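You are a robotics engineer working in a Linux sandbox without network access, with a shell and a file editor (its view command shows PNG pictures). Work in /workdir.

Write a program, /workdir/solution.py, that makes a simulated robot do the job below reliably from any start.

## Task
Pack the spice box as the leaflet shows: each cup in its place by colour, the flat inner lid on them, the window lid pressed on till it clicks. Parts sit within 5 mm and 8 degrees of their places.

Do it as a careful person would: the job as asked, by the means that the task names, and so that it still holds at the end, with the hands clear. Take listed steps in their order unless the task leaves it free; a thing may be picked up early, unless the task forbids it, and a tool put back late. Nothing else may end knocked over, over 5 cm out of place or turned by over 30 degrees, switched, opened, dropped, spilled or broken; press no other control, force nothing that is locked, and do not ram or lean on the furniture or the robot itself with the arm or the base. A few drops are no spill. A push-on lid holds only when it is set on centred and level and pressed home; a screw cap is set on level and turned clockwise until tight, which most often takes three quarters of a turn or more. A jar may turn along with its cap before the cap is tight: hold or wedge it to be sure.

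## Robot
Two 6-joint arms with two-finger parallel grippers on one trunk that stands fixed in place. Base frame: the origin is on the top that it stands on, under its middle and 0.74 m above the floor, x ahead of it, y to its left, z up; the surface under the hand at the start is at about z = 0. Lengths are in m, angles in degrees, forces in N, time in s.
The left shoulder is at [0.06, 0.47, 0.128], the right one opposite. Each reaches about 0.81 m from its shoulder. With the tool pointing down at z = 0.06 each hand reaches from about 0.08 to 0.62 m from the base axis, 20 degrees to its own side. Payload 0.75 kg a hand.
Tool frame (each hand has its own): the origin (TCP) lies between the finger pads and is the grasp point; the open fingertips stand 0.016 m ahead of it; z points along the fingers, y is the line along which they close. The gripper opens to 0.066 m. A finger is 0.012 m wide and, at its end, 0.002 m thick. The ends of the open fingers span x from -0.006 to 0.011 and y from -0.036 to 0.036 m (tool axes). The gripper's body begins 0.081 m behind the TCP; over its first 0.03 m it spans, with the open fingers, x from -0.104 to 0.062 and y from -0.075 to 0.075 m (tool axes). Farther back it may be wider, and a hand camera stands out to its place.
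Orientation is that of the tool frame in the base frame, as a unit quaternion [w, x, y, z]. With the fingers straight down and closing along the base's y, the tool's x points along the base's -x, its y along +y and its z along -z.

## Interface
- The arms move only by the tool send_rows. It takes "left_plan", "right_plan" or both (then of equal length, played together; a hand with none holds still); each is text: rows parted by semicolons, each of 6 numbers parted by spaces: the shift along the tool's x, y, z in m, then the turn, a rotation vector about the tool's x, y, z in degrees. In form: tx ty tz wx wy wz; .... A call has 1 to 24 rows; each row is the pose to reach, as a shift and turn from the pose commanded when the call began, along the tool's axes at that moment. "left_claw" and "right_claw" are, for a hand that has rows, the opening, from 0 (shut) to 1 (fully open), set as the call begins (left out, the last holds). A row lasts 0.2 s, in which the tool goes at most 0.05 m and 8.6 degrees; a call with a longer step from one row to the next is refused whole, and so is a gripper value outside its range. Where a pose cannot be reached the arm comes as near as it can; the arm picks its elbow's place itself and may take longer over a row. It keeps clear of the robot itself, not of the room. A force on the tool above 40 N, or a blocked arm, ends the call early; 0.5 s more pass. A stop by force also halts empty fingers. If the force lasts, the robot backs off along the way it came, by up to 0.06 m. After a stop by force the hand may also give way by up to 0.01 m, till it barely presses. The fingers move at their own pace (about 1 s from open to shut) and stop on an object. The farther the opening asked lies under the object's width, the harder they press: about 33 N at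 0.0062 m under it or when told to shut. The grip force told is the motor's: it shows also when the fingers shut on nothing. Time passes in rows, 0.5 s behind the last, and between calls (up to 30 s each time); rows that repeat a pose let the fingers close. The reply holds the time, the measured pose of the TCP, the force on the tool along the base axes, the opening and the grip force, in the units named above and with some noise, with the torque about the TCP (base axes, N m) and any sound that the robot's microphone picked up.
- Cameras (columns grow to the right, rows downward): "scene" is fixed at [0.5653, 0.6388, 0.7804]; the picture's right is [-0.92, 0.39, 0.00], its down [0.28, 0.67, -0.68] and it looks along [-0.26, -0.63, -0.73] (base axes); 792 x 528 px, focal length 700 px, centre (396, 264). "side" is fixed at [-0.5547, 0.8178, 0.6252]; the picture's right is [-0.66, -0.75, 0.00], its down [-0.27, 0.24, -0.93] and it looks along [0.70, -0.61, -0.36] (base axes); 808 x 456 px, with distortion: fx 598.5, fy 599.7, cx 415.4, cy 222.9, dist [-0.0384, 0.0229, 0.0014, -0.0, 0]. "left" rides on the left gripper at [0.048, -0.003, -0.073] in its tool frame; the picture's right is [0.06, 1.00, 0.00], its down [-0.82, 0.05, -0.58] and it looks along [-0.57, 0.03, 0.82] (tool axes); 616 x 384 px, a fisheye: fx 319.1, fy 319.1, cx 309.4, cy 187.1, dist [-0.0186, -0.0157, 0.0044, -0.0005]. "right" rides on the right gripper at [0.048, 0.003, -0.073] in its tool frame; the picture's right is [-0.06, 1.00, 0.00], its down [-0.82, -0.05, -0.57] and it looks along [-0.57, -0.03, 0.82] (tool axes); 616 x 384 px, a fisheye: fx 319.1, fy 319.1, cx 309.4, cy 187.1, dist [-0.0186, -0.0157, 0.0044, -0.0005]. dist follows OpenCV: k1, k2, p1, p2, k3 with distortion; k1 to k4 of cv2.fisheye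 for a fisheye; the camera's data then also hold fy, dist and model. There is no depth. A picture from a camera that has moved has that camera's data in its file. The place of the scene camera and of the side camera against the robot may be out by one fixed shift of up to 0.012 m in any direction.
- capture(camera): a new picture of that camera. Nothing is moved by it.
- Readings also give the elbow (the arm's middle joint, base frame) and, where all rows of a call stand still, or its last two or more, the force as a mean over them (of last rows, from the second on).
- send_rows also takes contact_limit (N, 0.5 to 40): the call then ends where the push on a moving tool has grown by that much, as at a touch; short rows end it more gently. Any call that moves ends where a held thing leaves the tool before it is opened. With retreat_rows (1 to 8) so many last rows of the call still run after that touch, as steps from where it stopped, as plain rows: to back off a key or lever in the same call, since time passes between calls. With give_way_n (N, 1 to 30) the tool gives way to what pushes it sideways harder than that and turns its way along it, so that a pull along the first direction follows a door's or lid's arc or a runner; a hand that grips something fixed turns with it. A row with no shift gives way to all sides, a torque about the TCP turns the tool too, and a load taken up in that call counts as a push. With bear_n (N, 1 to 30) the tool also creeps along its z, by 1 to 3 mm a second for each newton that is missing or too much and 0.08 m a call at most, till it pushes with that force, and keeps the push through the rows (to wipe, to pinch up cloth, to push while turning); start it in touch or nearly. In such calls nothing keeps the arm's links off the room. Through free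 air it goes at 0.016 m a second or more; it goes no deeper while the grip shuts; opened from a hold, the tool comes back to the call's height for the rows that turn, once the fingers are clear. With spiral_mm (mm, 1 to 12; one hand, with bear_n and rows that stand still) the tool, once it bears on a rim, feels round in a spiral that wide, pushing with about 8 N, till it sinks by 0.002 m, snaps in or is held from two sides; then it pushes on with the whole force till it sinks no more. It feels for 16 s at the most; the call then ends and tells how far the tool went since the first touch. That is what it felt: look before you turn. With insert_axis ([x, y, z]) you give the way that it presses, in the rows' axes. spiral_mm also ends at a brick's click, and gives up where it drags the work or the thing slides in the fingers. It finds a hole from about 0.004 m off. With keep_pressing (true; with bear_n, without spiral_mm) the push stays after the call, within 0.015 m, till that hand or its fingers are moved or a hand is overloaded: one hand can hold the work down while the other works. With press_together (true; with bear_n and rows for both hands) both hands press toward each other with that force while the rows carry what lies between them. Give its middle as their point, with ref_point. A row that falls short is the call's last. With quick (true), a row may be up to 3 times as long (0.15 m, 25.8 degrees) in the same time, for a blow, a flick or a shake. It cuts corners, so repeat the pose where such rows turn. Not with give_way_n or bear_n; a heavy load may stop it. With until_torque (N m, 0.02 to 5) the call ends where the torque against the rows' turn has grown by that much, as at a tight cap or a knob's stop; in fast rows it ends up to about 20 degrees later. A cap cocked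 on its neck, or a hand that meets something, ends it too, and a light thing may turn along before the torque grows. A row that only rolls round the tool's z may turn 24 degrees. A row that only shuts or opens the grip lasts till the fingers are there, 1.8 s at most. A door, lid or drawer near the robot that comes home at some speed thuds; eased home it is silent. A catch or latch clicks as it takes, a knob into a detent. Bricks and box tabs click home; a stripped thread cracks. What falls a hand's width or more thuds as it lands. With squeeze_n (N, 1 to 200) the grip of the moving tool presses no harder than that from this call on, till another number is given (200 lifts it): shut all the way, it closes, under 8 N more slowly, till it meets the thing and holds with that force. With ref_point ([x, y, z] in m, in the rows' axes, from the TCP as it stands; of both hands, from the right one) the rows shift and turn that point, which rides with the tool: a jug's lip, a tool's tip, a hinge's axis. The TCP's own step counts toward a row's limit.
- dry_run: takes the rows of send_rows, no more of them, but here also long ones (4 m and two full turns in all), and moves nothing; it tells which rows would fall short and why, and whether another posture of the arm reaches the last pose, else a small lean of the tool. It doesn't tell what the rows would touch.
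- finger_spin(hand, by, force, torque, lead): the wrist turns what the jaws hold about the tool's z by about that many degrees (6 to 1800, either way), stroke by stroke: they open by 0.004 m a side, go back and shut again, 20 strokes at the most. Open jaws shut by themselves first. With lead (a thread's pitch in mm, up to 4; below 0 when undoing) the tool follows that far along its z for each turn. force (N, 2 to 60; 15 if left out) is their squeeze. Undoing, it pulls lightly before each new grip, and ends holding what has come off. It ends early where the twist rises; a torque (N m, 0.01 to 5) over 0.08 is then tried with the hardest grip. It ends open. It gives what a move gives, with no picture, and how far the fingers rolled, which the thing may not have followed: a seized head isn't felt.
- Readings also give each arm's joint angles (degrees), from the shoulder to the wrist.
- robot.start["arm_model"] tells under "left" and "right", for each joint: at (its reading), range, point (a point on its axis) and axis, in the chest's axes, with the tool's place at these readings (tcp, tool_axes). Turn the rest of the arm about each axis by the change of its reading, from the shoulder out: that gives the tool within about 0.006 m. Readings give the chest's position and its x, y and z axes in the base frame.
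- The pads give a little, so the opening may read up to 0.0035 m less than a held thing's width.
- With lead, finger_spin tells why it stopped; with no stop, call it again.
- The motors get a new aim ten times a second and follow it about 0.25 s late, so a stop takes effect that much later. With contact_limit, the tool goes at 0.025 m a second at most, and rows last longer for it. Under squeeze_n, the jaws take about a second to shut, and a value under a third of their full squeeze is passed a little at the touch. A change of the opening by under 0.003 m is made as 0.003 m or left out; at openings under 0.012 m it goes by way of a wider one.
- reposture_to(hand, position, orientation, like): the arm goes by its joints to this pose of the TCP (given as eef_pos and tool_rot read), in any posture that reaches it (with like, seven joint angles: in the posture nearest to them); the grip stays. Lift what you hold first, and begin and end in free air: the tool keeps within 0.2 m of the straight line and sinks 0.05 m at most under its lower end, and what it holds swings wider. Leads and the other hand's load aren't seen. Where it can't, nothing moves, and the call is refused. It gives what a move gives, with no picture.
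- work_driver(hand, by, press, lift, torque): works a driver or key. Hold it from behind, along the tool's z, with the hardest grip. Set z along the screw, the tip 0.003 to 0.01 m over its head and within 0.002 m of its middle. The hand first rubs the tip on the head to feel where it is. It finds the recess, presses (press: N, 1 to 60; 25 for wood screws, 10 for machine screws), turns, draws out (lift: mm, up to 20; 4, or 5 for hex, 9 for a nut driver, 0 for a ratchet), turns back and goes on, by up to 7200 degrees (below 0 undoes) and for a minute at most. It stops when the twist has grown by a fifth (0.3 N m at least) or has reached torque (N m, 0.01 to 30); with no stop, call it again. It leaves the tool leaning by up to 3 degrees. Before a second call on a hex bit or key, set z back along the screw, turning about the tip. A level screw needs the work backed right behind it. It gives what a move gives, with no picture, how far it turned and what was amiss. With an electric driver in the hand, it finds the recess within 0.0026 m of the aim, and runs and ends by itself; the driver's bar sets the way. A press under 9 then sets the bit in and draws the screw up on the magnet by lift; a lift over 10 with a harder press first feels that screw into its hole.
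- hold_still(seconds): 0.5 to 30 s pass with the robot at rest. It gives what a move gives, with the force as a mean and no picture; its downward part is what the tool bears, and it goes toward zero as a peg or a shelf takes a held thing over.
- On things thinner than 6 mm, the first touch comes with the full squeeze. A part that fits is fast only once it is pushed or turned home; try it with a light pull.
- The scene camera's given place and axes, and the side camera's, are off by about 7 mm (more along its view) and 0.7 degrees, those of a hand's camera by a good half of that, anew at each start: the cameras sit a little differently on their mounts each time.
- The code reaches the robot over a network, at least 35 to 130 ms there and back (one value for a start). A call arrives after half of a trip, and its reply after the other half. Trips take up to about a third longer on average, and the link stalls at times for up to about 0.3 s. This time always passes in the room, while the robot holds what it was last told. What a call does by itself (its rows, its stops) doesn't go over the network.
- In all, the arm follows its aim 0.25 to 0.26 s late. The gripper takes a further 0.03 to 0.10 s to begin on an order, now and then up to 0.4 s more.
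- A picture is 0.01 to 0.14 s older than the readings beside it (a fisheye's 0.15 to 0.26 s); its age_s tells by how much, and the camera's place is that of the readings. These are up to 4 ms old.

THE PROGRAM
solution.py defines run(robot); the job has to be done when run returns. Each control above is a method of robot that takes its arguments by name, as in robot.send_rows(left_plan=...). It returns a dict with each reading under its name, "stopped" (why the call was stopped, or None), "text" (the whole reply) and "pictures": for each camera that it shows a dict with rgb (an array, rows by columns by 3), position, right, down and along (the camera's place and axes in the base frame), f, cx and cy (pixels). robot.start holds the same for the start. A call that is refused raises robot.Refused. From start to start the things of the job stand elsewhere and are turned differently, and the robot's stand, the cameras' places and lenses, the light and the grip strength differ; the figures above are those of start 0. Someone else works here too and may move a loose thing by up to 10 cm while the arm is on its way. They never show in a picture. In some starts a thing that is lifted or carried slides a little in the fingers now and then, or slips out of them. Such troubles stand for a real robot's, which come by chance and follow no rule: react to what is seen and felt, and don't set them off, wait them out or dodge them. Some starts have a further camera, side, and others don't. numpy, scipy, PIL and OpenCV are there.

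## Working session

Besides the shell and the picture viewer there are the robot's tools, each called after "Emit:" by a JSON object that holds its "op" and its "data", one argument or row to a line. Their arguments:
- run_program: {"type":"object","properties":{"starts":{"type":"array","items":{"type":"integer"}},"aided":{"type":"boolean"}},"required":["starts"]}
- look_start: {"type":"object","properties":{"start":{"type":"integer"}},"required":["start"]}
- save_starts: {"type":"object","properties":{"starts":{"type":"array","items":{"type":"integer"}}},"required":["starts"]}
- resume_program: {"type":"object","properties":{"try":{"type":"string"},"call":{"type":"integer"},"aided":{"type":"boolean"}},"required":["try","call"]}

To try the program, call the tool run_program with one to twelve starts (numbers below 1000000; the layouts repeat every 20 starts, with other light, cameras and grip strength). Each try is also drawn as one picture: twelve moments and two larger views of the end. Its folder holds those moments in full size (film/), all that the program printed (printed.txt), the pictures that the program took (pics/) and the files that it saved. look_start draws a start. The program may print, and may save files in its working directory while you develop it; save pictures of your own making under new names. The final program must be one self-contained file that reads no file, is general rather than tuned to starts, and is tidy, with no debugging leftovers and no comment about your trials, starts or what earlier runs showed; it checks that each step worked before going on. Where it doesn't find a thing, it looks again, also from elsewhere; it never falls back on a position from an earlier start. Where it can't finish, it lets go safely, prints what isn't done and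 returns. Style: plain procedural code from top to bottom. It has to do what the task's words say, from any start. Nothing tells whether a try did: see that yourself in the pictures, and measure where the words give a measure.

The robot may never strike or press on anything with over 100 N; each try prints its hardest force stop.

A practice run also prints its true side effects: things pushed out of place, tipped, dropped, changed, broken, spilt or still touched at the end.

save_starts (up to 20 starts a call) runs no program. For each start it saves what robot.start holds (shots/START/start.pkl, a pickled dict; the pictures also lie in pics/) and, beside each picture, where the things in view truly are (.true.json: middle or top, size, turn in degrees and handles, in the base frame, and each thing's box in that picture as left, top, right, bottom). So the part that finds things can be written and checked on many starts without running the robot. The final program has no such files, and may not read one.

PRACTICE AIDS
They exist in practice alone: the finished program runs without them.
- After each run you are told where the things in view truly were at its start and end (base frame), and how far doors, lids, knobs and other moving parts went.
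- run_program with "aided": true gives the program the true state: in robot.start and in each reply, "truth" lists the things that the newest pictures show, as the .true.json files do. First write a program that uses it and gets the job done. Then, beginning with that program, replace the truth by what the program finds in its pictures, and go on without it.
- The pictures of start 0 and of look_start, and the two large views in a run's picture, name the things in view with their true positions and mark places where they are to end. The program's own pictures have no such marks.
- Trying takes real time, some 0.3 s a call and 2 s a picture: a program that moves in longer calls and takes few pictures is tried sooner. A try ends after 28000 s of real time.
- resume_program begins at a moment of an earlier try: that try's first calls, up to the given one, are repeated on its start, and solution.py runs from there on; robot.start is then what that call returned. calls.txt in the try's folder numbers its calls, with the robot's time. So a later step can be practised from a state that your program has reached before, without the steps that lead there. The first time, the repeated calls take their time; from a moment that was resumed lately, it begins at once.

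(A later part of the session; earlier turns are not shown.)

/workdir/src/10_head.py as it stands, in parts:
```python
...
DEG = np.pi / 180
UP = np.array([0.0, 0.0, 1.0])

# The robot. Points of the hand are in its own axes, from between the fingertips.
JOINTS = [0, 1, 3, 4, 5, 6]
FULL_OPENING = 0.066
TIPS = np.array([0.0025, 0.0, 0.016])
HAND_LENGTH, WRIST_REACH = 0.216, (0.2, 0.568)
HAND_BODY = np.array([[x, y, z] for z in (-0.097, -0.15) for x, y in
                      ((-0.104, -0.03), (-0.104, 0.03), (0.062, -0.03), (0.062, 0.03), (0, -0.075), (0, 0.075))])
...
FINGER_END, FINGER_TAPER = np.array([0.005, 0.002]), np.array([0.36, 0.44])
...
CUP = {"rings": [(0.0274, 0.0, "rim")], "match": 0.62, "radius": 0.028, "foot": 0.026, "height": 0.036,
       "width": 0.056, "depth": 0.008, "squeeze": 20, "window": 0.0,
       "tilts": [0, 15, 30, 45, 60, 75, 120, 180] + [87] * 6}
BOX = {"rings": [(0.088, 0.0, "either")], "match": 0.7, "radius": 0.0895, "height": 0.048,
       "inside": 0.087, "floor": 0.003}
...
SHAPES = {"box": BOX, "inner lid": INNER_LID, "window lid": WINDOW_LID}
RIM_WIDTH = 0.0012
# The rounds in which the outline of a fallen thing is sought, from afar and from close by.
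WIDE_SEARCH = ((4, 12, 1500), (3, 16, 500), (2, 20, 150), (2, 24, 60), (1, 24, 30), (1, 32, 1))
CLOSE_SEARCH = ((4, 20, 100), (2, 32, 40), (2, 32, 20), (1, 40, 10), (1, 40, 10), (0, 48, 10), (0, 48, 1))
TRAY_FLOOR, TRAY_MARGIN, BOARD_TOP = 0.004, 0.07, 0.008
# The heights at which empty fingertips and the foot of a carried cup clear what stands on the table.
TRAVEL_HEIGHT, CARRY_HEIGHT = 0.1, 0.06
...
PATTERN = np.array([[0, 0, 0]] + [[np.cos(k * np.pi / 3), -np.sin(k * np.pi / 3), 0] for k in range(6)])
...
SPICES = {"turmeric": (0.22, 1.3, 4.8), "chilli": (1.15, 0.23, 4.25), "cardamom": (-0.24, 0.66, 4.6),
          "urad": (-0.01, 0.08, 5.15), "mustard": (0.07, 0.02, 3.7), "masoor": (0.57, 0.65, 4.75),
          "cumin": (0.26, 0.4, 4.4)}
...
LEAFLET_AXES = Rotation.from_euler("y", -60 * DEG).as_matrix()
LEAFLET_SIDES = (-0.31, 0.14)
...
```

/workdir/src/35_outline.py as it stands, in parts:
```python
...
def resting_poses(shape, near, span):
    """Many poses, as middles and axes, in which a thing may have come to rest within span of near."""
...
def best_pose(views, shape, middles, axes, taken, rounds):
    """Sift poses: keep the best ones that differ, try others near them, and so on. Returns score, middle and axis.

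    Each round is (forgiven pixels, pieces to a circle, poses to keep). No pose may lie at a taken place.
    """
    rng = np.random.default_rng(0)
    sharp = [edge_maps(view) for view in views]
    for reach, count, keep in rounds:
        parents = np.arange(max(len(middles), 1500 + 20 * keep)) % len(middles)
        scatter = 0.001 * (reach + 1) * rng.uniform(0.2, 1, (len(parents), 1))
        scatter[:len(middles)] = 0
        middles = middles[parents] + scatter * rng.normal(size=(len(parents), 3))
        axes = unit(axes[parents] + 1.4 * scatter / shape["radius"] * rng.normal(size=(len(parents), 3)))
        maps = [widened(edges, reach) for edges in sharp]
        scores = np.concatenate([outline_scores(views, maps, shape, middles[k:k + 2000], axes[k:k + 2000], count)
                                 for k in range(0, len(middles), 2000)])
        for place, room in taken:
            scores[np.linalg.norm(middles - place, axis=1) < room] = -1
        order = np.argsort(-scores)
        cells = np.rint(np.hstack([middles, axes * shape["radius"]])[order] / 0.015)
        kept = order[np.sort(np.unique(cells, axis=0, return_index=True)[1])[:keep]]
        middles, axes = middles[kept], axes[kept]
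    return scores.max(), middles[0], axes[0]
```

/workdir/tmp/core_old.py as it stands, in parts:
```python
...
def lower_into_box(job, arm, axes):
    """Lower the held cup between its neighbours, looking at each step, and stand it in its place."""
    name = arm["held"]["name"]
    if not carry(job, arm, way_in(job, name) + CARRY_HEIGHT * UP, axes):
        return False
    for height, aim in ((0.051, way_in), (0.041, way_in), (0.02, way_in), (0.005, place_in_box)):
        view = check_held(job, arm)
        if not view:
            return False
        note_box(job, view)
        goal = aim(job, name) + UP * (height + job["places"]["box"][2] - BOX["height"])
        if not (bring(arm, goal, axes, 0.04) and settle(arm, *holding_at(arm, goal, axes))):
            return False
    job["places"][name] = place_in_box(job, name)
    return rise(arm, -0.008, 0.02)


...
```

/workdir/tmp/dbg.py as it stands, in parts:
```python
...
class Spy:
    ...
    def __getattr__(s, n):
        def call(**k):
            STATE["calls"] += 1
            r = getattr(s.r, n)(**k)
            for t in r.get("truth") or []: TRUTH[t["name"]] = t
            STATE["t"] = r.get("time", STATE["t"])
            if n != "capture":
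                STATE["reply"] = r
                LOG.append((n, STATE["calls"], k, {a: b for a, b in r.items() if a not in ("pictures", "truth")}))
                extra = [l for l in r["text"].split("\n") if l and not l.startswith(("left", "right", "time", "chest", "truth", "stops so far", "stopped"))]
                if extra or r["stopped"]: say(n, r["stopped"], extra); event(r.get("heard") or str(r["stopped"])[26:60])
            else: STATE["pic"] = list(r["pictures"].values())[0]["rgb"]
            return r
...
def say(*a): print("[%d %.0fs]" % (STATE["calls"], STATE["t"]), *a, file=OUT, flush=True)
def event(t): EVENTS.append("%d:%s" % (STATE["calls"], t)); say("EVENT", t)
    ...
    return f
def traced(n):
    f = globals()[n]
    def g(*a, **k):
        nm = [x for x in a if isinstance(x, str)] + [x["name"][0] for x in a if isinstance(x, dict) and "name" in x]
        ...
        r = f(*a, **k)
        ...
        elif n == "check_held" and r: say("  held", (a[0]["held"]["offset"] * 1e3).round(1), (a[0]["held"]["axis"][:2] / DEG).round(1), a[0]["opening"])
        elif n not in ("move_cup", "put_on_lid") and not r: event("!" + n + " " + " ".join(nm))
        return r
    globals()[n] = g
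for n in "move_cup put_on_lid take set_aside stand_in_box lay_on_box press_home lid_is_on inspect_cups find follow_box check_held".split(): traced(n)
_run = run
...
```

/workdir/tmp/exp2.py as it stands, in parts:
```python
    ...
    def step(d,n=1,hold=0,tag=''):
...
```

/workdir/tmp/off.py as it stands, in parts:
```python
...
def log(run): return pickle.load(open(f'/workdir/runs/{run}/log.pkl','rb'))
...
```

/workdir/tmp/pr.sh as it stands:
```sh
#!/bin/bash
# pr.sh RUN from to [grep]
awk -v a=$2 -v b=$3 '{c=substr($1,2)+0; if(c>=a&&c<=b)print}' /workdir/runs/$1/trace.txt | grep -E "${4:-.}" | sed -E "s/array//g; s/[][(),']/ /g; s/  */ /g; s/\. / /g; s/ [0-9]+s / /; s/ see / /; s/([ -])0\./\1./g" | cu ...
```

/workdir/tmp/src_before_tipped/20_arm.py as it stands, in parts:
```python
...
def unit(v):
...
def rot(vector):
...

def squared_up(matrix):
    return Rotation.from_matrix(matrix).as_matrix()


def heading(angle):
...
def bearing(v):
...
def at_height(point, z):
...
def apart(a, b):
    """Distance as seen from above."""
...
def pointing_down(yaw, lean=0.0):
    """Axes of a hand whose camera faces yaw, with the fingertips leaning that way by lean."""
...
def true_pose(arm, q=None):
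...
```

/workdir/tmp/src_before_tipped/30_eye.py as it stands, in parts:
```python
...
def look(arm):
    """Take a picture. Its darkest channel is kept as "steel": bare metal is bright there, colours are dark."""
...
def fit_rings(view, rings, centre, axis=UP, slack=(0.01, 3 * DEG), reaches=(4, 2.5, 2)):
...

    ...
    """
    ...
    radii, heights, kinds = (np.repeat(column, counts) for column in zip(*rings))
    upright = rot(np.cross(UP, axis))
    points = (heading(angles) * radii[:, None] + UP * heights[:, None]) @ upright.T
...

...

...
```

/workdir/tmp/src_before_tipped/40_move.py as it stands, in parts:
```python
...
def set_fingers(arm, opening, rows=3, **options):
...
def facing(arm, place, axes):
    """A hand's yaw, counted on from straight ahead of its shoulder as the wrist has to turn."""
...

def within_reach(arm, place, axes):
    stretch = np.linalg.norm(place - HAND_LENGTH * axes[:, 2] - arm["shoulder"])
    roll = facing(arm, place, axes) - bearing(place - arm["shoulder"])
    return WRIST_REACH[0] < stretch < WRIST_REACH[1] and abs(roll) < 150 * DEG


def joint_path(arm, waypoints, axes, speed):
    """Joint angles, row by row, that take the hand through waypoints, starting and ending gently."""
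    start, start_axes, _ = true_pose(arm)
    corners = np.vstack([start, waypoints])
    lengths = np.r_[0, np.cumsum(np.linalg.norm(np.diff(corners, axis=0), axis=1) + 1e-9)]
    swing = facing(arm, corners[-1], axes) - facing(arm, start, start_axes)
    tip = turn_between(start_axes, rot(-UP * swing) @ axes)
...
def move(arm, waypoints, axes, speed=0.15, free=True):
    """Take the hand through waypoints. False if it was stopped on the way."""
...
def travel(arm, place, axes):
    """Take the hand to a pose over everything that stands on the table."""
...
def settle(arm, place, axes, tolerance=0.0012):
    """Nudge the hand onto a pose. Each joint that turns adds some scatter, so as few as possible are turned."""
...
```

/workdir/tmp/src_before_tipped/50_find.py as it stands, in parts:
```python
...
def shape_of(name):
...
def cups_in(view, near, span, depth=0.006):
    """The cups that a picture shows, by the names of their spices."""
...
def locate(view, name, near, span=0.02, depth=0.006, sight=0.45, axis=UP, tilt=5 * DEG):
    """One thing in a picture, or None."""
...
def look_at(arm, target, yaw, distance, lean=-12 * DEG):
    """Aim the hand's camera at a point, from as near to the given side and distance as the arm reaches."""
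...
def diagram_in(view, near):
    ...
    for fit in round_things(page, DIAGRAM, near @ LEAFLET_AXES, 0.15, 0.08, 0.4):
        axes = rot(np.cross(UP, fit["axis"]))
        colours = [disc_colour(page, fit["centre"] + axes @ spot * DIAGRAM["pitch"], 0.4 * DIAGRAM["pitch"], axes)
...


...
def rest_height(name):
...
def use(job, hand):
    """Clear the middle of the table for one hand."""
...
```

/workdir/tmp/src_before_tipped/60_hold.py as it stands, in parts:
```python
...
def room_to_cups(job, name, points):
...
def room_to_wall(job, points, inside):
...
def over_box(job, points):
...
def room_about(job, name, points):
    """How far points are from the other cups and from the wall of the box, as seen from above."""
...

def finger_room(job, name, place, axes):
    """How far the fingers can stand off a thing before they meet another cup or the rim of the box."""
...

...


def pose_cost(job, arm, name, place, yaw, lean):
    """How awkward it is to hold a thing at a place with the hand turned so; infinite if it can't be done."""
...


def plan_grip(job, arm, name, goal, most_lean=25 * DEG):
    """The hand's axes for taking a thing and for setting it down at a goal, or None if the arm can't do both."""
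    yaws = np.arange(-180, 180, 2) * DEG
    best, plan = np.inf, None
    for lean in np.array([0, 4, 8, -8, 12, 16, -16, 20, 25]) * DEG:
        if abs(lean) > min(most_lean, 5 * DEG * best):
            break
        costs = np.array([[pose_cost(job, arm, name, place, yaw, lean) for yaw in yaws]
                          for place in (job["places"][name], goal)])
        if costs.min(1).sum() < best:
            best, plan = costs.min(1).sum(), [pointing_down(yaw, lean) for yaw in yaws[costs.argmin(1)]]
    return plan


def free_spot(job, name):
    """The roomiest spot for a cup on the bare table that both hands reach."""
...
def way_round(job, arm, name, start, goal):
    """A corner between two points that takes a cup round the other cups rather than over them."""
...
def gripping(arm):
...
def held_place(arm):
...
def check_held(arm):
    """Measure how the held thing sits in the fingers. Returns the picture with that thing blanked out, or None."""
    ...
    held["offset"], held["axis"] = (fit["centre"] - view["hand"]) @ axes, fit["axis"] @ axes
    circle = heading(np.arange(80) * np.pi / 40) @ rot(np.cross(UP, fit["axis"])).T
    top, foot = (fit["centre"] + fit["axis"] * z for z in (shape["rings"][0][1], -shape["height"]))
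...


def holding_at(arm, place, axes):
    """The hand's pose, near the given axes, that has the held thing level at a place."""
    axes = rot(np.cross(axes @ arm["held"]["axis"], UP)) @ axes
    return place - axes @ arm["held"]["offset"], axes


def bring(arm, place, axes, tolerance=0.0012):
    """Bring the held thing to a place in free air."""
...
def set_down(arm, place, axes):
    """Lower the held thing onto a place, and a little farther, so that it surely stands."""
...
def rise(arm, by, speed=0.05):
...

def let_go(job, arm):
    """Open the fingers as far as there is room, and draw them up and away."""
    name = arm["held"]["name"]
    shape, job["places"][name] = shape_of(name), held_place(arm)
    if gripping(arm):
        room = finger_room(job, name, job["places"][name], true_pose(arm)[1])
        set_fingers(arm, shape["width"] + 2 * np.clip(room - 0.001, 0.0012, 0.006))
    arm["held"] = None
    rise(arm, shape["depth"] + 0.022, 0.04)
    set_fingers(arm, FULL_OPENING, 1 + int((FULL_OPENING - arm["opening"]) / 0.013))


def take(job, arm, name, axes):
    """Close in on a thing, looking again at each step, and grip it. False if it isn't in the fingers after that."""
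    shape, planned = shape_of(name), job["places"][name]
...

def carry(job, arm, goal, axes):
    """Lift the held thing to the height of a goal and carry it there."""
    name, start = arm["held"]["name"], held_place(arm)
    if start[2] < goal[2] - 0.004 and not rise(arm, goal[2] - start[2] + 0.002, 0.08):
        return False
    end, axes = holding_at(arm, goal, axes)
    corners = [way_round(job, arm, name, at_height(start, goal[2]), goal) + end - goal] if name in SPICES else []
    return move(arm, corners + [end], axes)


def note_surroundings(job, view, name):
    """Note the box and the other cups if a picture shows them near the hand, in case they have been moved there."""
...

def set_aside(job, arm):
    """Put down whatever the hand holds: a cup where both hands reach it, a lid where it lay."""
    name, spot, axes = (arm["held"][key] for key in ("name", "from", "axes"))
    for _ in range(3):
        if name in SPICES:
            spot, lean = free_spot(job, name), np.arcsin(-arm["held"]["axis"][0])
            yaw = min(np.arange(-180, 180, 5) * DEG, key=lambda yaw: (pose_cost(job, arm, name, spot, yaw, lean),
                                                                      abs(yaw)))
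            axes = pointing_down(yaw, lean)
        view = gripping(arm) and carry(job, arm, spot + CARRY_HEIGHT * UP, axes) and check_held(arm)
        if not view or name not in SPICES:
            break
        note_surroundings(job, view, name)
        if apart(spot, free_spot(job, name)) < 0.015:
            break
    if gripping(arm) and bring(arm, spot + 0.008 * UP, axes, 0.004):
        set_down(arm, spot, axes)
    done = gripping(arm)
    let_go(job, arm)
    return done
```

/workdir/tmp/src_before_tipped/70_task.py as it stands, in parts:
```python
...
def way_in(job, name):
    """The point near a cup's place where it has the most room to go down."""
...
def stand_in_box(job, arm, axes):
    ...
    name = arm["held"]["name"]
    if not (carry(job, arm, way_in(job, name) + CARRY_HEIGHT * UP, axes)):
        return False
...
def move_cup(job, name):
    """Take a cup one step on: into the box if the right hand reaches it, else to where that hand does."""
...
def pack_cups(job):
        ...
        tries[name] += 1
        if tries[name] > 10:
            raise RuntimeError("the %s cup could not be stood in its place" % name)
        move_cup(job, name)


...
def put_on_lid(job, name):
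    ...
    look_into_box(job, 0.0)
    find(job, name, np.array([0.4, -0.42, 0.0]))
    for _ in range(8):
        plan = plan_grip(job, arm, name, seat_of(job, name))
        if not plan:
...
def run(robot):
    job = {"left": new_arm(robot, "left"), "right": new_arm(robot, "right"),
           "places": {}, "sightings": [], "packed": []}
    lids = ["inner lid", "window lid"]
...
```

```bash
cd /workdir; cat > tmp/ed.py <<'E'
def edit(p,*pairs):
    p='/workdir/'+p; s=open(p).read()
    for a,b in zip(pairs[::2],pairs[1::2]):
        assert s.count(a)==1,(p,s.count(a),a)
        s=s.replace(a,b)
    open(p,'w').write(s)
def func(p,name,new):
    """replace a top-level function"""
    import re
    p='/workdir/'+p; s=open(p).read()
    m=re.search(r'^def %s\(.*?(?=\n\n\n|\n*\Z)'%name,s,re.S|re.M); assert m,name
    open(p,'w').write(s[:m.start()]+new.strip('\n')+s[m.end():])
E
cd tmp; python3 - <<'E'
from ed import *
edit('src/20_arm.py','''def squared_up(''','''def tilting(start, end):
    """The least turn that takes one direction to another."""
    return rot(np.cross(start, end) / np.sinc(np.arccos(np.clip(start @ end, -1, 1)) / np.pi))


def squared_up(''')
edit('src/30_eye.py','upright = rot(np.cross(UP, axis))','upright = tilting(UP, axis)')
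edit('src/35_outline.py','''        for place, room in taken:
            scores[np.linalg.norm(middles - place, axis=1) < room] = -1''','''        for other in taken:
            scores[np.linalg.norm(middles - other, axis=1) < shape["height"]] = -1''',
'No pose may lie at a taken place.','taken lists the middles of like things.')
edit('src/10_head.py','HAND_LENGTH, WRIST_REACH = 0.216, (0.2, 0.568)','ARM_LENGTH, HAND_LENGTH, WRIST_REACH = 0.606, 0.216, (0.2, 0.568)',
'''# The heights at which''','''# The most that a hand is tilted from upright.
MOST_TILT = 50 * DEG
# The heights at which''')
func('src/40_move.py','within_reach','''
def within_reach(arm, place, axes):
    """Whether the arm takes a pose without being stretched, folded up, wound up or straight at the wrist."""
    span = place - HAND_LENGTH * axes[:, 2] - arm["shoulder"]
    stretch = np.linalg.norm(span)
    roll = facing(arm, place, axes) - bearing(place - arm["shoulder"])
    if not WRIST_REACH[0] < stretch < WRIST_REACH[1] or abs(roll) > 150 * DEG:
        return False
    slope = np.arcsin(span[2] / stretch) - np.arccos(stretch / ARM_LENGTH)
    forearm = heading(bearing(span)) * np.cos(slope) + UP * np.sin(slope)
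    return np.cos(122 * DEG) < forearm @ axes[:, 2] < np.cos(25 * DEG)
''')
edit('src/50_find.py','axes = rot(np.cross(UP, fit["axis"]))','axes = tilting(UP, fit["axis"])',
'''        if fit["match"] > shape["match"] - 0.1 * as_expected and fit["sight"] > sight and \\
                all(apart(fit["centre"], other["centre"]) > 1.5 * shape["radius"] for other in things):''',
'''        if (fit["match"] > shape["match"] - 0.1 * as_expected and fit["sight"] > sight
                and abs(fit["centre"][2] - near[2]) < 2 * depth
                and all(apart(fit["centre"], other["centre"]) > 1.5 * shape["radius"] for other in things)):''')
func('src/50_find.py','find','''
def nearer_hand(place):
    return "left" if place[1] > 0 else "right"


def middle_of(job, name):
    return job["places"][name] - job["axes"][name] * shape_of(name)["height"] / 2


def note_surroundings(job, view, name, near, span):
    """Note the box and the other cups if a picture shows that they have been moved to within span of near."""
    found = cups_in(view, at_height(near, CUP["height"] + TRAY_FLOOR), span)
    found["box"] = locate(view, "box", at_height(near, BOX["height"]), span + 0.06, 0.004, 0.4, tilt=0.1 * DEG)
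    for other, fit in found.items():
        if fit and other != name and apart(fit["centre"], job["places"][other]) > 0.015:
            job["places"][other] = fit["centre"]


def find_askew(job, name, views, near, span):
    """Search pictures for a thing that has fallen, and make sure of it from three sides. False if it isn't found."""
    shape = shape_of(name)
    taken = [middle_of(job, other) for other in job["places"] if other != name and shape_of(other) is shape]
    _, middle, axis = best_pose(views, shape, *resting_poses(shape, near, span), taken, WIDE_SEARCH)
    arm = use(job, nearer_hand(middle))
    views = [look_at(arm, middle, bearing(middle - arm["shoulder"]) + turn * DEG, 0.17 + shape["radius"])
             for turn in (-70, 0, 70)]
    score, middle, axis = best_pose(views, shape, np.array([middle] * 2), np.array([axis, -axis]), taken, CLOSE_SEARCH)
    if score < OUTLINE_MATCH:
        return False
    job["places"][name], job["axes"][name] = middle + axis * shape["height"] / 2, axis
    return True


def find(job, name, near=None):
    """Look for a thing where it was last seen, then all round that place, and at last farther off."""
    shape, near = shape_of(name), job["places"][name] if near is None else near
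    for spacing in (0.11, 0.07, 0.22):
        views = []
        for k, offset in enumerate(np.vstack([PATTERN[0], PATTERN * spacing])):
            target = at_height(near + offset, rest_height(name))
            target[0] = np.clip(target[0], 0.17, 0.45 if name in SHAPES else 0.4)
            arm = use(job, "left" if target[1] > 0.06 else "right")
            views.append(look_at(arm, target, bearing(target - arm["shoulder"]) * (1 - k % 2), 0.26))
            fit = locate(views[-1], name, target, 0.17, sight=0.5)
            if fit and fit["match"] > shape["match"] + 0.12 and fit["axis"][2] > np.cos(6 * DEG):
                job["places"][name], job["axes"][name] = fit["centre"], UP
                return
        if name != "box" and "tray" in job:
            for view in views:
                note_surroundings(job, view, name, view["hand"], 0.17)
            if find_askew(job, name, views, near, spacing + 0.1):
                return
    raise RuntimeError("the %s was not found" % name)
''')
edit('src/10_head.py','''from afar and from close by.
''','''from afar and from close by, and the score it needs.
''','''(0, 48, 10), (0, 48, 1))
''','''(0, 48, 10), (0, 48, 1))
OUTLINE_MATCH = 0.15
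''')
H='src/60_hold.py'
func(H,'finger_room','''
def finger_room(job, name, place, axes, width=CUP["width"]):
    """How far the fingers can stand off a cup before they meet another cup or the rim of the box."""
    def backs(level):
        half_width, thickness = FINGER_END + FINGER_TAPER * (CUP["depth"] + level)
        return place + np.array([[x * half_width, y * (width / 2 + thickness), -level]
                                 for x in (-1, 0, 1) for y in (-1, 1)]) @ axes.T

    cups, wall = np.array([BOX["floor"] + CUP["height"], BOX["height"]]) - place[2]
    room = 0.025
    if name in SPICES and cups > -0.012:
        room = min(room, room_to_cups(job, name, backs(cups)).min())
    if name in SPICES and wall > -0.012:
        room = min(room, room_to_wall(job, backs(wall), over_box(job, place)).min())
    return room
''')
func(H,'pose_cost','''
def pose_cost(job, arm, name, place, axes, width=CUP["width"]):
    """How awkward it is to hold a thing at a place with the hand turned so; infinite if it can't be done."""
    if not (within_reach(arm, place + 0.05 * UP, axes) and within_reach(arm, place, axes)):
        return np.inf
    body = place - shape_of(name)["depth"] * UP + HAND_BODY @ axes.T
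    _, along, out = ((body - job["leaflet"]) @ LEAFLET_AXES).T
    beside = np.maximum(LEAFLET_SIDES[0] - along, along - LEAFLET_SIDES[1])
    body_room = np.min([np.maximum(out, beside), apart(body, [0, 0]) - 0.03, body[:, 2] - 0.01,
                        np.maximum(body[:, 2] - BOX["height"], room_about(job, name, body))])
    return (0.3 * (facing(arm, place, axes) - 0.3 * bearing(place - arm["shoulder"])) ** 2
            + apart(axes[:, 2], [0, 0]) / (10 * DEG) + (max(0.04 - body_room, 0) / 0.005) ** 2
            + (max(0.007 - finger_room(job, name, place, axes, width), 0) / 0.002) ** 2)


def easiest(job, arm, name, place, choices):
    """Of some axes for the hand, the least awkward ones for holding a thing at a place, and their cost."""
    costs = [pose_cost(job, arm, name, place, axes) for axes in choices]
    return choices[np.argmin(costs)], min(costs)
''')
func(H,'plan_grip','''
def plan_grip(job, arm, name, goal, most_lean=25 * DEG):
    """The hand's axes for taking a thing and for setting it down at a goal, or None if the arm can't do both."""
    best, plan = np.inf, None
    for lean in np.array([0, 4, 8, -8, 12, 16, -16, 20, 25, -25]) * DEG:
        if abs(lean) > min(most_lean, 5 * DEG * best):
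            break
        choices = np.array([pointing_down(yaw, lean) for yaw in YAWS])
        taking, first = easiest(job, arm, name, job["places"][name], tilting(UP, job["axes"][name]) @ choices)
        leaving, second = easiest(job, arm, name, goal, choices)
        if first + second < best:
            best, plan = first + second, (taking, leaving)
    return plan
''')
edit('src/10_head.py','''UP = np.array([0.0, 0.0, 1.0])
''','''UP = np.array([0.0, 0.0, 1.0])
YAWS = np.arange(-180, 180, 2) * DEG
''')
edit(H,'rot(np.cross(UP, fit["axis"])).T','tilting(UP, fit["axis"]).T','rot(np.cross(axes @ arm["held"]["axis"], UP)) @ axes','tilting(axes @ arm["held"]["axis"], UP) @ axes')
func(H,'let_go','''
def let_go(job, arm):
    """Open the fingers as far as there is room, and draw them up and away. A lost thing lies some way back."""
    name = arm["held"]["name"]
    shape, place = shape_of(name), held_place(arm)
    if gripping(arm):
        room = finger_room(job, name, place, true_pose(arm)[1])
        set_fingers(arm, shape["width"] + 2 * np.clip(room - 0.001, 0.0012, 0.006))
    else:
        place = place + np.clip((arm["held"]["from"] - place) / 2, -0.08, 0.08)
    job["places"][name], job["axes"][name], arm["held"] = place, UP, None
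    rise(arm, shape["depth"] + 0.022, 0.04)
    set_fingers(arm, FULL_OPENING, 1 + int((FULL_OPENING - arm["opening"]) / 0.013))
''')
func(H,'take','''
def close_in(job, arm, name, axes):
    """Bring the open fingers round a thing, looking again at each step. Returns its last fit, or None."""
    shape, planned, axis = shape_of(name), job["places"][name], job["axes"][name]
    if not travel(arm, planned + 0.045 * axis, axes):
        return None
    roomy = finger_room(job, name, planned, axes) > 0.003
    if not roomy:
        set_fingers(arm, shape["width"] + 0.006, 1)
    for height in (0.015, 0.004, -shape["depth"], -shape["depth"]):
        fit = locate(look(arm), name, job["places"][name], sight=0.4, axis=axis)
        if not fit or apart(fit["centre"], planned) > 0.025:
            return None
        job["places"][name], goal = fit["centre"], fit["centre"] + height * axis
        if (true_pose(arm)[0] - goal) @ axis > 0.004:
            move(arm, [goal], axes, 0.05, roomy)
        if (true_pose(arm)[0] - goal) @ axis > 0.012:
            return None
        if height < 0.01:
            settle(arm, goal, axes, 0.0012 if roomy or height > 0 else 0.003)
    return fit


def take(job, arm, name, axes):
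    """Grip a thing and lift it a little. False if it isn't in the fingers after that."""
    fit = close_in(job, arm, name, axes)
    if not fit:
        rise(arm, 0.03)
        set_fingers(arm, FULL_OPENING, 1)
        return False
    set_fingers(arm, 0.0, 6, squeeze_n=shape_of(name)["squeeze"])
    hand, axes, _ = true_pose(arm)
    arm["held"] = {"name": name, "offset": (fit["centre"] - hand) @ axes * [1, 0, 1], "axis": fit["axis"] @ axes,
                   "from": fit["centre"]}
    if gripping(arm) and rise(arm, 0.014) and check_held(arm):
        return True
    if gripping(arm):
        move(arm, [hand], axes, 0.03, False)
    let_go(job, arm)
    return False
''')
func(H,'carry','''
def carry(job, arm, goal, axes):
    """Lift the held thing to the height of a goal, level it and carry it there."""
    name, start = arm["held"]["name"], held_place(arm)
    lifted, level = holding_at(arm, at_height(start, max(start[2], goal[2] + 0.002)), true_pose(arm)[1])
    end, axes = holding_at(arm, goal, axes)
    corners = [way_round(job, arm, name, at_height(start, goal[2]), goal) + end - goal] if name in SPICES else []
    return move(arm, [lifted], level, 0.08, False) and move(arm, corners + [end], axes)
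''')
func(H,'note_surroundings','#CUT')
edit(H,'#CUT\n\n\n','')
func(H,'set_aside','''
def set_aside(job, arm):
    """Put down whatever the hand holds: a cup where both hands reach it, a lid where it first lay."""
    name = arm["held"]["name"]
    for _ in range(3):
        spot = free_spot(job, name) if name in SPICES else job["board"][name]
        lean = np.arcsin(-arm["held"]["axis"][0])
        axes, _ = easiest(job, arm, name, spot, [pointing_down(yaw, lean) for yaw in YAWS])
        view = gripping(arm) and carry(job, arm, spot + CARRY_HEIGHT * UP, axes) and check_held(arm)
        if not view or name not in SPICES:
            break
        note_surroundings(job, view, name, spot, 0.08)
        if apart(spot, free_spot(job, name)) < 0.015:
            break
    if gripping(arm) and bring(arm, spot + 0.008 * UP, axes, 0.004):
        set_down(arm, spot, axes)
    done = gripping(arm)
    let_go(job, arm)
    return done


# ---------------------------------------------------------------- a cup that has fallen over

def grips_on_fallen(job, name):
    """How wide a fallen cup is in the grip, and the ways to take it, each as a place on its top and the hand's axes.

    Upside down it is taken across its foot by a leaning hand. On its side it is taken from end to end, where it
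    stands out above its neighbours.
    """
    middle, axis = middle_of(job, name), job["axes"][name]
    if axis[2] < -np.cos(40 * DEG):
        return 2 * CUP["foot"], [(middle - axis * CUP["height"] / 2, tilting(UP, -axis) @ pointing_down(yaw, -25 * DEG))
                                 for yaw in YAWS]
    downs = [rot(axis * lean * DEG) @ unit(axis * axis[2] - UP) for lean in range(-24, 25, 6)]
    return CUP["height"], [(middle - down * CUP["foot"], np.stack([np.cross(way, down), way, down], 1))
                           for down in downs for way in (axis, -axis)]


def tip_upward(job, arm, name, offset, axis):
    """Take a fallen cup to the bare table, and tilt the hand so that its mouth comes up while its edge rests there.

    offset and axis tell how its middle and its axis lie in the hand.
    """
    spot = free_spot(job, name)
    tilt = rot(MOST_TILT * unit(np.cross(UP, axis)))
    axes, _ = easiest(job, arm, name, spot + 0.012 * UP, [pointing_down(yaw) @ tilt for yaw in YAWS])
    slant = np.arccos(abs(axes[2] @ axis))
    end = at_height(spot, CUP["foot"] * np.sin(slant) + CUP["height"] / 2 * np.cos(slant)) - axes @ offset
    return (move(arm, [at_height(end, true_pose(arm)[0][2])], axes @ tilt.T)
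            and move(arm, [end + 0.02 * UP], axes) and move(arm, [end - 0.002 * UP], axes, 0.02, False))


def turn_up(job, name):
    """Stand a cup up that lies on its side, or lay one on its side that stands upside down."""
    arm = use(job, nearer_hand(middle_of(job, name)))
    width, grips = grips_on_fallen(job, name)
    costs = [pose_cost(job, arm, name, place, axes, width) for place, axes in grips]
    if min(costs) == np.inf:
        raise RuntimeError("the %s cup has fallen out of reach" % name)
    place, axes = grips[np.argmin(costs)]
    inward = axes[:, 2]
    travel(arm, place - 0.04 * inward, axes)
    set_fingers(arm, width + max(finger_room(job, name, place, axes, width), 0.006))
    for depth in (-0.008, 0.01):
        move(arm, [place + depth * inward], axes, 0.04, depth < 0)
        settle(arm, place + depth * inward, axes)
    set_fingers(arm, 0.0, 6, squeeze_n=CUP["squeeze"])
    hand, axes, _ = true_pose(arm)
    if abs(arm["opening"] - width) < 0.006 and rise(arm, CARRY_HEIGHT):
        tip_upward(job, arm, name, (middle_of(job, name) - hand) @ axes * [1, 0, 1], job["axes"][name] @ axes)
    set_fingers(arm, FULL_OPENING, 5)
    hand, axes, _ = true_pose(arm)
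    back = hand - 0.05 * axes[:, 2]
    move(arm, [back], axes, 0.04, False)
    move(arm, [at_height(back, max(back[2], TRAVEL_HEIGHT) + 0.02)], tilting(axes[:, 2], -UP) @ axes)
    job["places"][name] = hand
''')
T='src/70_task.py'
edit(T,'''        if tries[name] > 10:
            raise RuntimeError("the %s cup could not be stood in its place" % name)
        move_cup(job, name)
''','''        if tries[name] > 14:
            raise RuntimeError("the %s cup could not be stood in its place" % name)
        if job["axes"][name][2] > np.cos(MOST_TILT):
            move_cup(job, name)
        else:
            turn_up(job, name)
            find(job, name)
''','''    find(job, name, np.array([0.4, -0.42, 0.0]))
''','''    find(job, name, np.array([0.4, -0.42, 0.0]))
    job["board"][name] = job["places"][name]
''','''           "places": {}, "sightings": [], "packed": []}''','''           "places": {}, "axes": dict.fromkeys([*SPICES, *SHAPES], UP), "board": {}, "sightings": [], "packed": []}''',
'if not (carry(job, arm, way_in(job, name) + CARRY_HEIGHT * UP, axes)):','if not carry(job, arm, way_in(job, name) + CARRY_HEIGHT * UP, axes):')
edit('tmp/dbg.py','("move_cup", "put_on_lid")','("move_cup", "put_on_lid", "find", "turn_up")','"move_cup put_on_lid take','"turn_up tip_upward find_askew move_cup put_on_lid take',
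'''def traced(n):''','''_best_pose = best_pose
def best_pose(*a):
    r = _best_pose(*a); say("  POSE %.2f" % r[0], r[1].round(3), "tilt %.0f az %.0f" % (np.arccos(r[2][2]) / DEG, bearing(r[2]) / DEG))
    if a[-1] is CLOSE_SEARCH: event("t%.0f" % (np.arccos(r[2][2]) / DEG))
    return r
def traced(n):''')
E
cat > stress.py <<'E'


# ---- stress test: now and then the fingers open in mid-carry
_carry = carry; _follow2 = follow; DROP = {"armed": False, "n": 0, "rng": None, "per": {}}
def carry(job, arm, goal, axes):
    if DROP["rng"] is None: DROP["rng"] = np.random.default_rng(int(abs(arm["zero"]).sum() * 1e6))
    name = arm["held"]["name"]; n = DROP["per"].get(name, 0)
    DROP["armed"] = apart(goal, held_place(arm)) > .06 and n < 1 and DROP["rng"].random() < (.35 if arm["name"] == "left" else .8)
    DROP["per"][name] = n + DROP["armed"]
    try: return _carry(job, arm, goal, axes)
    finally: DROP["armed"] = False
def follow(arm, path, free=True):
    if DROP["armed"] and free:
        _follow2(arm, path[:max(1, int(len(path) * DROP["rng"].uniform(.3, .8)))], free)
        event("DROP " + arm["held"]["name"][:3]); set_fingers(arm, FULL_OPENING, 1); arm["opening"] = 0.0
        return False
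    return _follow2(arm, path, free)
E
sed -i 's/\[:700\]/[:900]/; s/event("!" + n + " " + " ".join(nm))/n in ("set_aside", "stand_in_box") and not gripping(a[1]) or event("!" + n + " " + " ".join(x[:3] for x in nm))/; s/str(r\["stopped"\])\[26:60\]/("slip" if "left the tool" in str(r["stopped"]) else str(r["stopped"])[30:60])/' dbg.py
cd ..; ./build.sh tmp/dbg.py tmp/stress.py; grep -h -A2 ">> find .* lid" runs/01[01]*/trace.txt | grep -o "see r [a-z]* lid.* s[01]\.[0-9]*" | awk '{print $3,$(NF-1),$NF}' | sort | tr '\n' ';'
```

```text
inner m0.91 s0.74;inner m0.96 s0.71;inner m0.97 s0.79;inner m0.97 s0.88;inner m0.98 s0.82;inner m0.98 s0.93;inner m0.99 s0.65;inner m0.99 s0.82;window m0.71 s0.69;window m0.73 s0.66;window m0.85 s0.67;window m0.87 s0.59;window m0.90 s0.99;window m0.93 s0.93;window m0.94 s0.83;
```

Emit:
{"op": "run_program", "data": {
  "starts": [7,9],
  "aided": true
}}

```text
start 7: the program ran to its end; ended at 1453 s after 905 calls; force stops 1, the hardest at 40 N; side effects: none; picture: runs/014_start7/film.png
truly, at the start (base frame, m): spice box middle [0.33, -0.061, 0.024], turned -92.0 degrees; turmeric cup middle [0.264, 0.098, 0.022], turned 90.0 degrees; chilli powder cup middle [0.341, 0.241, 0.022], turned 90.0 degrees; cardamom cup middle [0.417, 0.098, 0.022], turned 90.0 degrees; urad dal cup middle [0.264, 0.193, 0.022], turned 90.0 degrees; mustard seed cup middle [0.417, 0.288, 0.022], turned 90.0 degrees; masoor dal cup middle [0.341, 0.145, 0.022], turned 90.0 degrees; cumin cup middle [0.264, 0.288, 0.022], turned 90.0 degrees; flat inner lid middle [0.499, -0.49, 0.016], turned -180.0 degrees; window lid middle [0.334, -0.286, 0.033], turned 88.0 degrees; spice cup tray middle [0.339, 0.193, 0.006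], turned -90.0 degrees; lid board middle [0.39, -0.363, 0.004], turned -92.0 degrees; spice box leaflet middle [0.62, 0.04, 0.133], turned -90.0 degrees; blue napkin middle [0.342, 0.469, 0.014], its own corners [[0.364, 0.5, 0.001], [0.417, 0.448, 0.002], [0.39, 0.417, 0.009], [0.25, 0.551, 0.001]], 33% lying open
truly, at the end (base frame, m): spice box middle [0.332, -0.059, 0.024], turned -92.0 degrees; turmeric cup middle [0.333, -0.059, 0.021], turned 117.0 degrees; chilli powder cup middle [0.391, -0.06, 0.021], turned 56.0 degrees; cardamom cup middle [0.362, -0.111, 0.021], turned -13.0 degrees; urad dal cup middle [0.304, -0.111, 0.021], turned 125.0 degrees; mustard seed cup middle [0.274, -0.06, 0.021], turned 42.0 degrees; masoor dal cup middle [0.303, -0.009, 0.021], turned -72.0 degrees; cumin cup middle [0.362, -0.009, 0.021], turned 137.0 degrees; flat inner lid middle [0.332, -0.06, 0.047], turned -159.0 degrees; window lid middle [0.332, -0.059, 0.062], turned 94.0 degrees; spice cup tray middle [0.339, 0.193, 0.006], turned -90.0 degrees; lid board middle [0.39, -0.363, 0.004], turned -92.0 degrees; blue napkin middle [0.342, 0.469, 0.014], its own corners [[0.364, 0.5, 0.001], [0.417, 0.448, 0.002], [0.39, 0.417, 0.009], [0.25, 0.551, 0.001]], 33% lying open
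The spice box is packed and its window lid has clicked home.
56:DROP chi; 61:off chilli; 107:DROP car; 135:t10; 198:DROP cum; 224:t23; 287:slip; 290:!take ura l; 306:DROP ura; 334:t16; 370:!take mas l; 385:DROP mas; 413:t21; 483:DROP mus; 570:off masoor; 662:DROP win; 663:!lay_on_box r; 689:t13; 719: the force on the tool passed ; 721:!press_home r; 748:t1; 779:!press_home r; 806:t1; 844:!press_home r; 871:t1; 897:snap | cpu 234

start 9: the program ran to its end; ended at 803 s after 526 calls; force stops 0; side effects: cup mustard is still touched; picture: runs/014_start9/film.png
truly, at the start (base frame, m): spice box middle [0.271, -0.116, 0.024], turned -86.0 degrees; turmeric cup middle [0.241, 0.056, 0.022], turned 94.0 degrees; chilli powder cup middle [0.307, 0.204, 0.022], turned 94.0 degrees; cardamom cup middle [0.394, 0.067, 0.022], turned 94.0 degrees; urad dal cup middle [0.234, 0.151, 0.022], turned 94.0 degrees; mustard seed cup middle [0.394, 0.273, 0.022], turned -167.0 degrees; masoor dal cup middle [0.314, 0.109, 0.022], turned 94.0 degrees; cumin cup middle [0.227, 0.246, 0.022], turned 94.0 degrees; flat inner lid middle [0.482, -0.595, 0.016], turned 63.0 degrees; window lid middle [0.324, -0.352, 0.033], turned 91.0 degrees; spice cup tray middle [0.309, 0.156, 0.006], turned -86.0 degrees; spice box leaflet middle [0.572, -0.005, 0.133], turned -91.0 degrees; lid board middle [0.382, -0.428, 0.004], turned -89.0 degrees; blue napkin middle [0.292, 0.419, 0.014], its own corners [[0.314, 0.45, 0.001], [0.368, 0.398, 0.002], [0.34, 0.367, 0.009], [0.2, 0.501, 0.001]], 33% lying open
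truly, at the end (base frame, m): spice box middle [0.272, -0.114, 0.024], turned -87.0 degrees; turmeric cup middle [0.241, 0.056, 0.022], turned 94.0 degrees; chilli powder cup middle [0.33, -0.116, 0.021], turned 47.0 degrees; cardamom cup middle [0.299, -0.165, 0.021], turned 13.0 degrees; urad dal cup middle [0.242, -0.163, 0.021], turned 162.0 degrees; mustard seed cup middle [0.23, -0.242, 0.206], turned -79.0 degrees; masoor dal cup middle [0.243, -0.063, 0.021], turned 80.0 degrees; cumin cup middle [0.303, -0.065, 0.021], turned 128.0 degrees; flat inner lid middle [0.482, -0.595, 0.016], turned 63.0 degrees; window lid middle [0.324, -0.352, 0.033], turned 91.0 degrees; spice cup tray middle [0.309, 0.156, 0.006], turned -86.0 degrees; blue napkin middle [0.292, 0.419, 0.014], its own corners [[0.314, 0.45, 0.001], [0.368, 0.398, 0.002], [0.34, 0.367, 0.009], [0.2, 0.501, 0.001]], 33% lying open; lid board middle [0.382, -0.428, 0.004], turned -89.0 degrees; spice box leaflet middle [0.572, -0.005, 0.133], turned -91.0 degrees
Stopped: row 1 steps farther than a row can; nothing moved.
Not in place: turmeric cup, mustard cup, inner lid, window lid
56:slip; 59:!take chi r; 77:DROP chi; 82:off chilli; 150:slip; 201:DROP cum; 290:DROP ura; 362:DROP mas; 389:t44; 465:slip; 487:DROP mus; 514:t87 | cpu 83
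```

```bash
cd /workdir/tmp; ./pr.sh 014_start9 505 530 | grep -v MISS; ./pr.sh 014_start7 689 900 | grep -v MISS | grep -E "held|>>|EVENT|box|POSE"; cat > calls.py <<'E'
from off import *
for e in log(sys.argv[1]):
    if e[0] in('send_rows','reposture_to') and int(sys.argv[2])<=e[1]<=int(sys.argv[3]):
        h=e[2].get('hand') or('left' if 'left_plan' in e[2] else 'right'); r=e[3]
        print(e[1],h[0],e[2].get(h+'_plan','').count(';')+1,*(np.round(r[h+'_eef_pos'],4)*1e3).round(1),'|',*np.delete(np.round(r[h+'_joint angles']).astype(int),2),'| F',*np.round(r[h+'_ft_force']).astype(int),'| o',r[h+'_opening'],r.get('heard') or '',(r['stopped'] or '')[:60])
E
python3 calls.py 014_start9 514 530;  python3 calls.py 014_start7 706 722; python3 calls.py 014_start7 886 898
```

```text
 508 r box .2701 -.1127 .0487 d 127.2 29.6 .7 m0.98 s0.74 tilt 0 -0 err -1.9 1.3 .7 0
 508 r box .2693 -.1145 .0488 d 51.3 21.5 .8 m0.96 s0.85 tilt -0 -0 err -2.7 -.5 .8 0
 508 r box .2679 -.1124 .0481 d 131.6 122.2 .1 m0.99 s0.65 tilt -0 -0 err -4.1 1.6 .1 0
 508 r box .279 -.1127 .0438 d 133 -66.8 -4.2 m0.82 s0.49 tilt 0 0 err 7 1.3 -4.2 0
 508 r box .2818 -.1137 .0418 d 168.8 -126.4 -6.2 m0.87 s0.44 tilt -0 -0 err 9.8 .3 -6.2 0
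 508 >> find_askew mustard
 508 POSE .24 .123 -.078 .029 tilt 89 az 163
 514 POSE .28 .122 -.078 .028 tilt 87 az 165
 514 EVENT t87
 514 >> turn_up mustard
 520 >> tip_upward mustard r
 526 cpu 83 pictures 168
 689 POSE .59 .33 -.233 .052 tilt 13 az -93
 689 EVENT t13
 689 >> take window lid r
 702 held -.5 .3 -14.9 2.7 -.4 .0308
 702 >> lay_on_box r
 705 held -1.6 .2 -15 2.1 -.5 .0308
 705 r box .3317 -.0634 .0482 d -.2 .2 .4 m0.98 s0.41 tilt 0 -0 err .7 -3.4 .2 0
 708 held -.4 .3 -15 2.8 -.4 .0308
 713 >> press_home r
 719 EVENT the force on the tool passed 
 721 EVENT !press_home r
 724 >> lid_is_on window lid
 726 >> find window lid
 742 >> find_askew window lid
 742 POSE .44 .331 -.064 .061 tilt 1 az 84
 748 POSE .55 .332 -.065 .061 tilt 1 az -159
 748 EVENT t1
 748 >> take window lid r
 761 held 2.5 .5 -15.5 1.7 .6 .0308
 761 >> lay_on_box r
 764 held 1.1 .4 -15.6 1.2 .5 .0308
 764 r box .3313 -.0645 .0481 d -.4 -1.1 -.1 m0.96 s0.41 tilt 0 -0 err .3 -3.5 .1 0
 766 held 2 .4 -15.5 1.8 .5 .0308
 770 >> press_home r
 779 EVENT !press_home r
 782 >> lid_is_on window lid
 784 >> find window lid
 800 >> find_askew window lid
 800 POSE .44 .331 -.064 .062 tilt 3 az -135
 806 POSE .55 .332 -.064 .061 tilt 1 az 157
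 806 EVENT t1
 806 >> take window lid r
 819 held 2 .4 -16.2 2.1 -.3 .0308
 819 >> lay_on_box r
 822 held .3 .2 -16.3 1.1 -.4 .0308
 822 r box .3309 -.0645 .048 d -.4 -.1 -0 m0.92 s0.40 tilt 0 0 err -.1 -3.5 0 0
 827 held 2 .3 -16.2 2.1 -.3 .0308
 835 >> press_home r
 844 EVENT !press_home r
 847 >> lid_is_on window lid
 849 >> find window lid
 865 >> find_askew window lid
 865 POSE .50 .332 -.064 .062 tilt 1 az -163
 871 POSE .56 .332 -.064 .062 tilt 1 az 130
 871 EVENT t1
 871 >> take window lid r
 885 held 1.5 .3 -15.4 2.4 -.5 .0308
 885 >> lay_on_box r
 888 held .6 .2 -15.5 1.8 -.5 .0308
 888 r box .3319 -.0638 .0481 d .9 .7 0 m0.96 s0.41 tilt 0 -0 err .9 -3.8 .1 0
 890 held 1.5 .3 -15.4 2.4 -.5 .0308
 892 >> press_home r
 897 EVENT snap
515 r 22 130.2 -75.3 109.3 | 78 12 98 4 71 1 | F 1 10 0 | o 0.0659  
516 r 3 130.2 -75.6 109.0 | 78 12 98 4 71 1 | F 3 10 -1 | o 0.061  
517 r 8 129.9 -75.9 75.7 | 78 14 102 4 65 0 | F 0 1 4 | o 0.061  
518 r 5 128.8 -74.5 58.4 | 78 16 103 4 62 0 | F 1 2 3 | o 0.061  
519 r 6 127.3 -74.6 57.5 | 79 16 103 4 62 0 | F 1 3 5 | o 0.0344  
520 r 11 128.1 -74.0 117.0 | 79 12 97 3 72 1 | F 0 4 -6 | o 0.0344  
521 r 24 122.4 -62.3 117.1 | 81 14 94 0 73 109 | F -1 -9 -3 | o 0.0344  
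522 r 2 122.4 -62.1 117.1 | 81 14 94 0 73 110 | F -1 -7 0 | o 0.0344  
523 r 13 117.8 -71.4 78.3 | 92 0 132 -63 24 174 | F 0 2 4 | o 0.0344  
525 r 3 104.1 -63.3 118.7 | 92 -2 121 -29 35 137 | F 0 1 -6 | o 0.0344  
526 r 23 240.3 -237.9 233.9 | 51 -2 93 2 106 20 | F -4 -5 -4 | o 0.0344  
706 r 4 331.2 -55.7 112.4 | 56 30 69 2 82 41 | F 6 8 1 | o 0.0308  
707 r 2 329.6 -54.9 112.2 | 56 30 69 2 82 41 | F 2 2 -1 | o 0.0308  
709 r 3 331.6 -54.5 101.7 | 56 31 70 2 80 40 | F 1 2 3 | o 0.0308  
710 r 2 329.8 -57.1 100.2 | 56 31 70 2 81 41 | F -2 -3 0 | o 0.0308  
711 r 2 331.9 -54.5 103.8 | 56 31 69 2 81 41 | F -8 -12 -4 | o 0.0308  
712 r 2 331.6 -55.3 102.9 | 56 31 69 2 81 40 | F 2 3 2 | o 0.0308  
713 r 8 332.0 -54.5 92.4 | 56 31 72 2 78 41 | F 3 4 17 | o 0.0308  
714 r 2 332.0 -54.5 92.4 | 56 30 72 2 78 41 | F 2 1 20 | o 0.0308  
715 r 2 332.0 -54.4 92.3 | 56 30 72 2 77 41 | F 0 0 22 | o 0.0308  
716 r 2 332.2 -54.3 92.1 | 56 30 72 2 77 41 | F 0 -2 25 | o 0.0308  
717 r 2 332.4 -54.0 90.7 | 56 30 73 2 76 41 | F -3 -5 25 | o 0.0308  
718 r 2 332.6 -53.8 90.2 | 56 30 73 2 76 41 | F -2 -4 27 | o 0.0308  
719 r 2 333.1 -53.9 86.6 | 56 30 73 2 75 41 | F 2 3 3 | o 0.0295  stopped in row 2 (right hand): the force on the tool passed 
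720 r 1 333.1 -54.0 86.7 | 56 30 73 2 75 41 | F 4 7 0 | o 0.0295  
721 r 3 329.2 -56.1 83.9 | 56 31 73 2 77 41 | F -6 -8 -2 | o 0.0295  
722 r 3 329.4 -55.7 83.8 | 56 31 73 2 77 41 | F 3 3 1 | o 0.0444  
886 r 5 328.7 -55.3 131.2 | 56 29 66 2 85 41 | F -1 0 -7 | o 0.0308  
887 r 2 331.9 -56.6 133.9 | 56 29 66 2 86 41 | F 0 -1 -7 | o 0.0308  
889 r 5 331.4 -55.1 110.8 | 56 30 70 2 81 41 | F 2 2 2 | o 0.0308  
891 r 3 332.7 -55.4 101.6 | 56 30 70 2 80 40 | F 0 2 3 | o 0.0308  
892 r 8 331.8 -54.6 90.4 | 56 31 72 2 78 40 | F 2 4 14 | o 0.0308  
893 r 2 331.8 -54.6 90.3 | 56 30 72 2 77 40 | F 0 2 17 | o 0.0308  
894 r 2 331.9 -54.5 90.3 | 56 30 72 2 77 40 | F -1 1 19 | o 0.0308  
895 r 2 330.8 -53.7 85.5 | 56 31 73 2 76 40 | F -1 -1 18 | o 0.0308  
896 r 2 330.9 -53.6 85.3 | 56 31 73 2 76 40 | F 0 0 20 | o 0.0308  
897 r 2 330.9 -53.8 84.8 | 56 30 74 2 76 40 | F -2 -3 23 | o 0.0308 snap 
898 r 2 331.2 -53.7 83.8 | 56 30 74 2 75 40 | F -4 -3 25 | o 0.0308  
```

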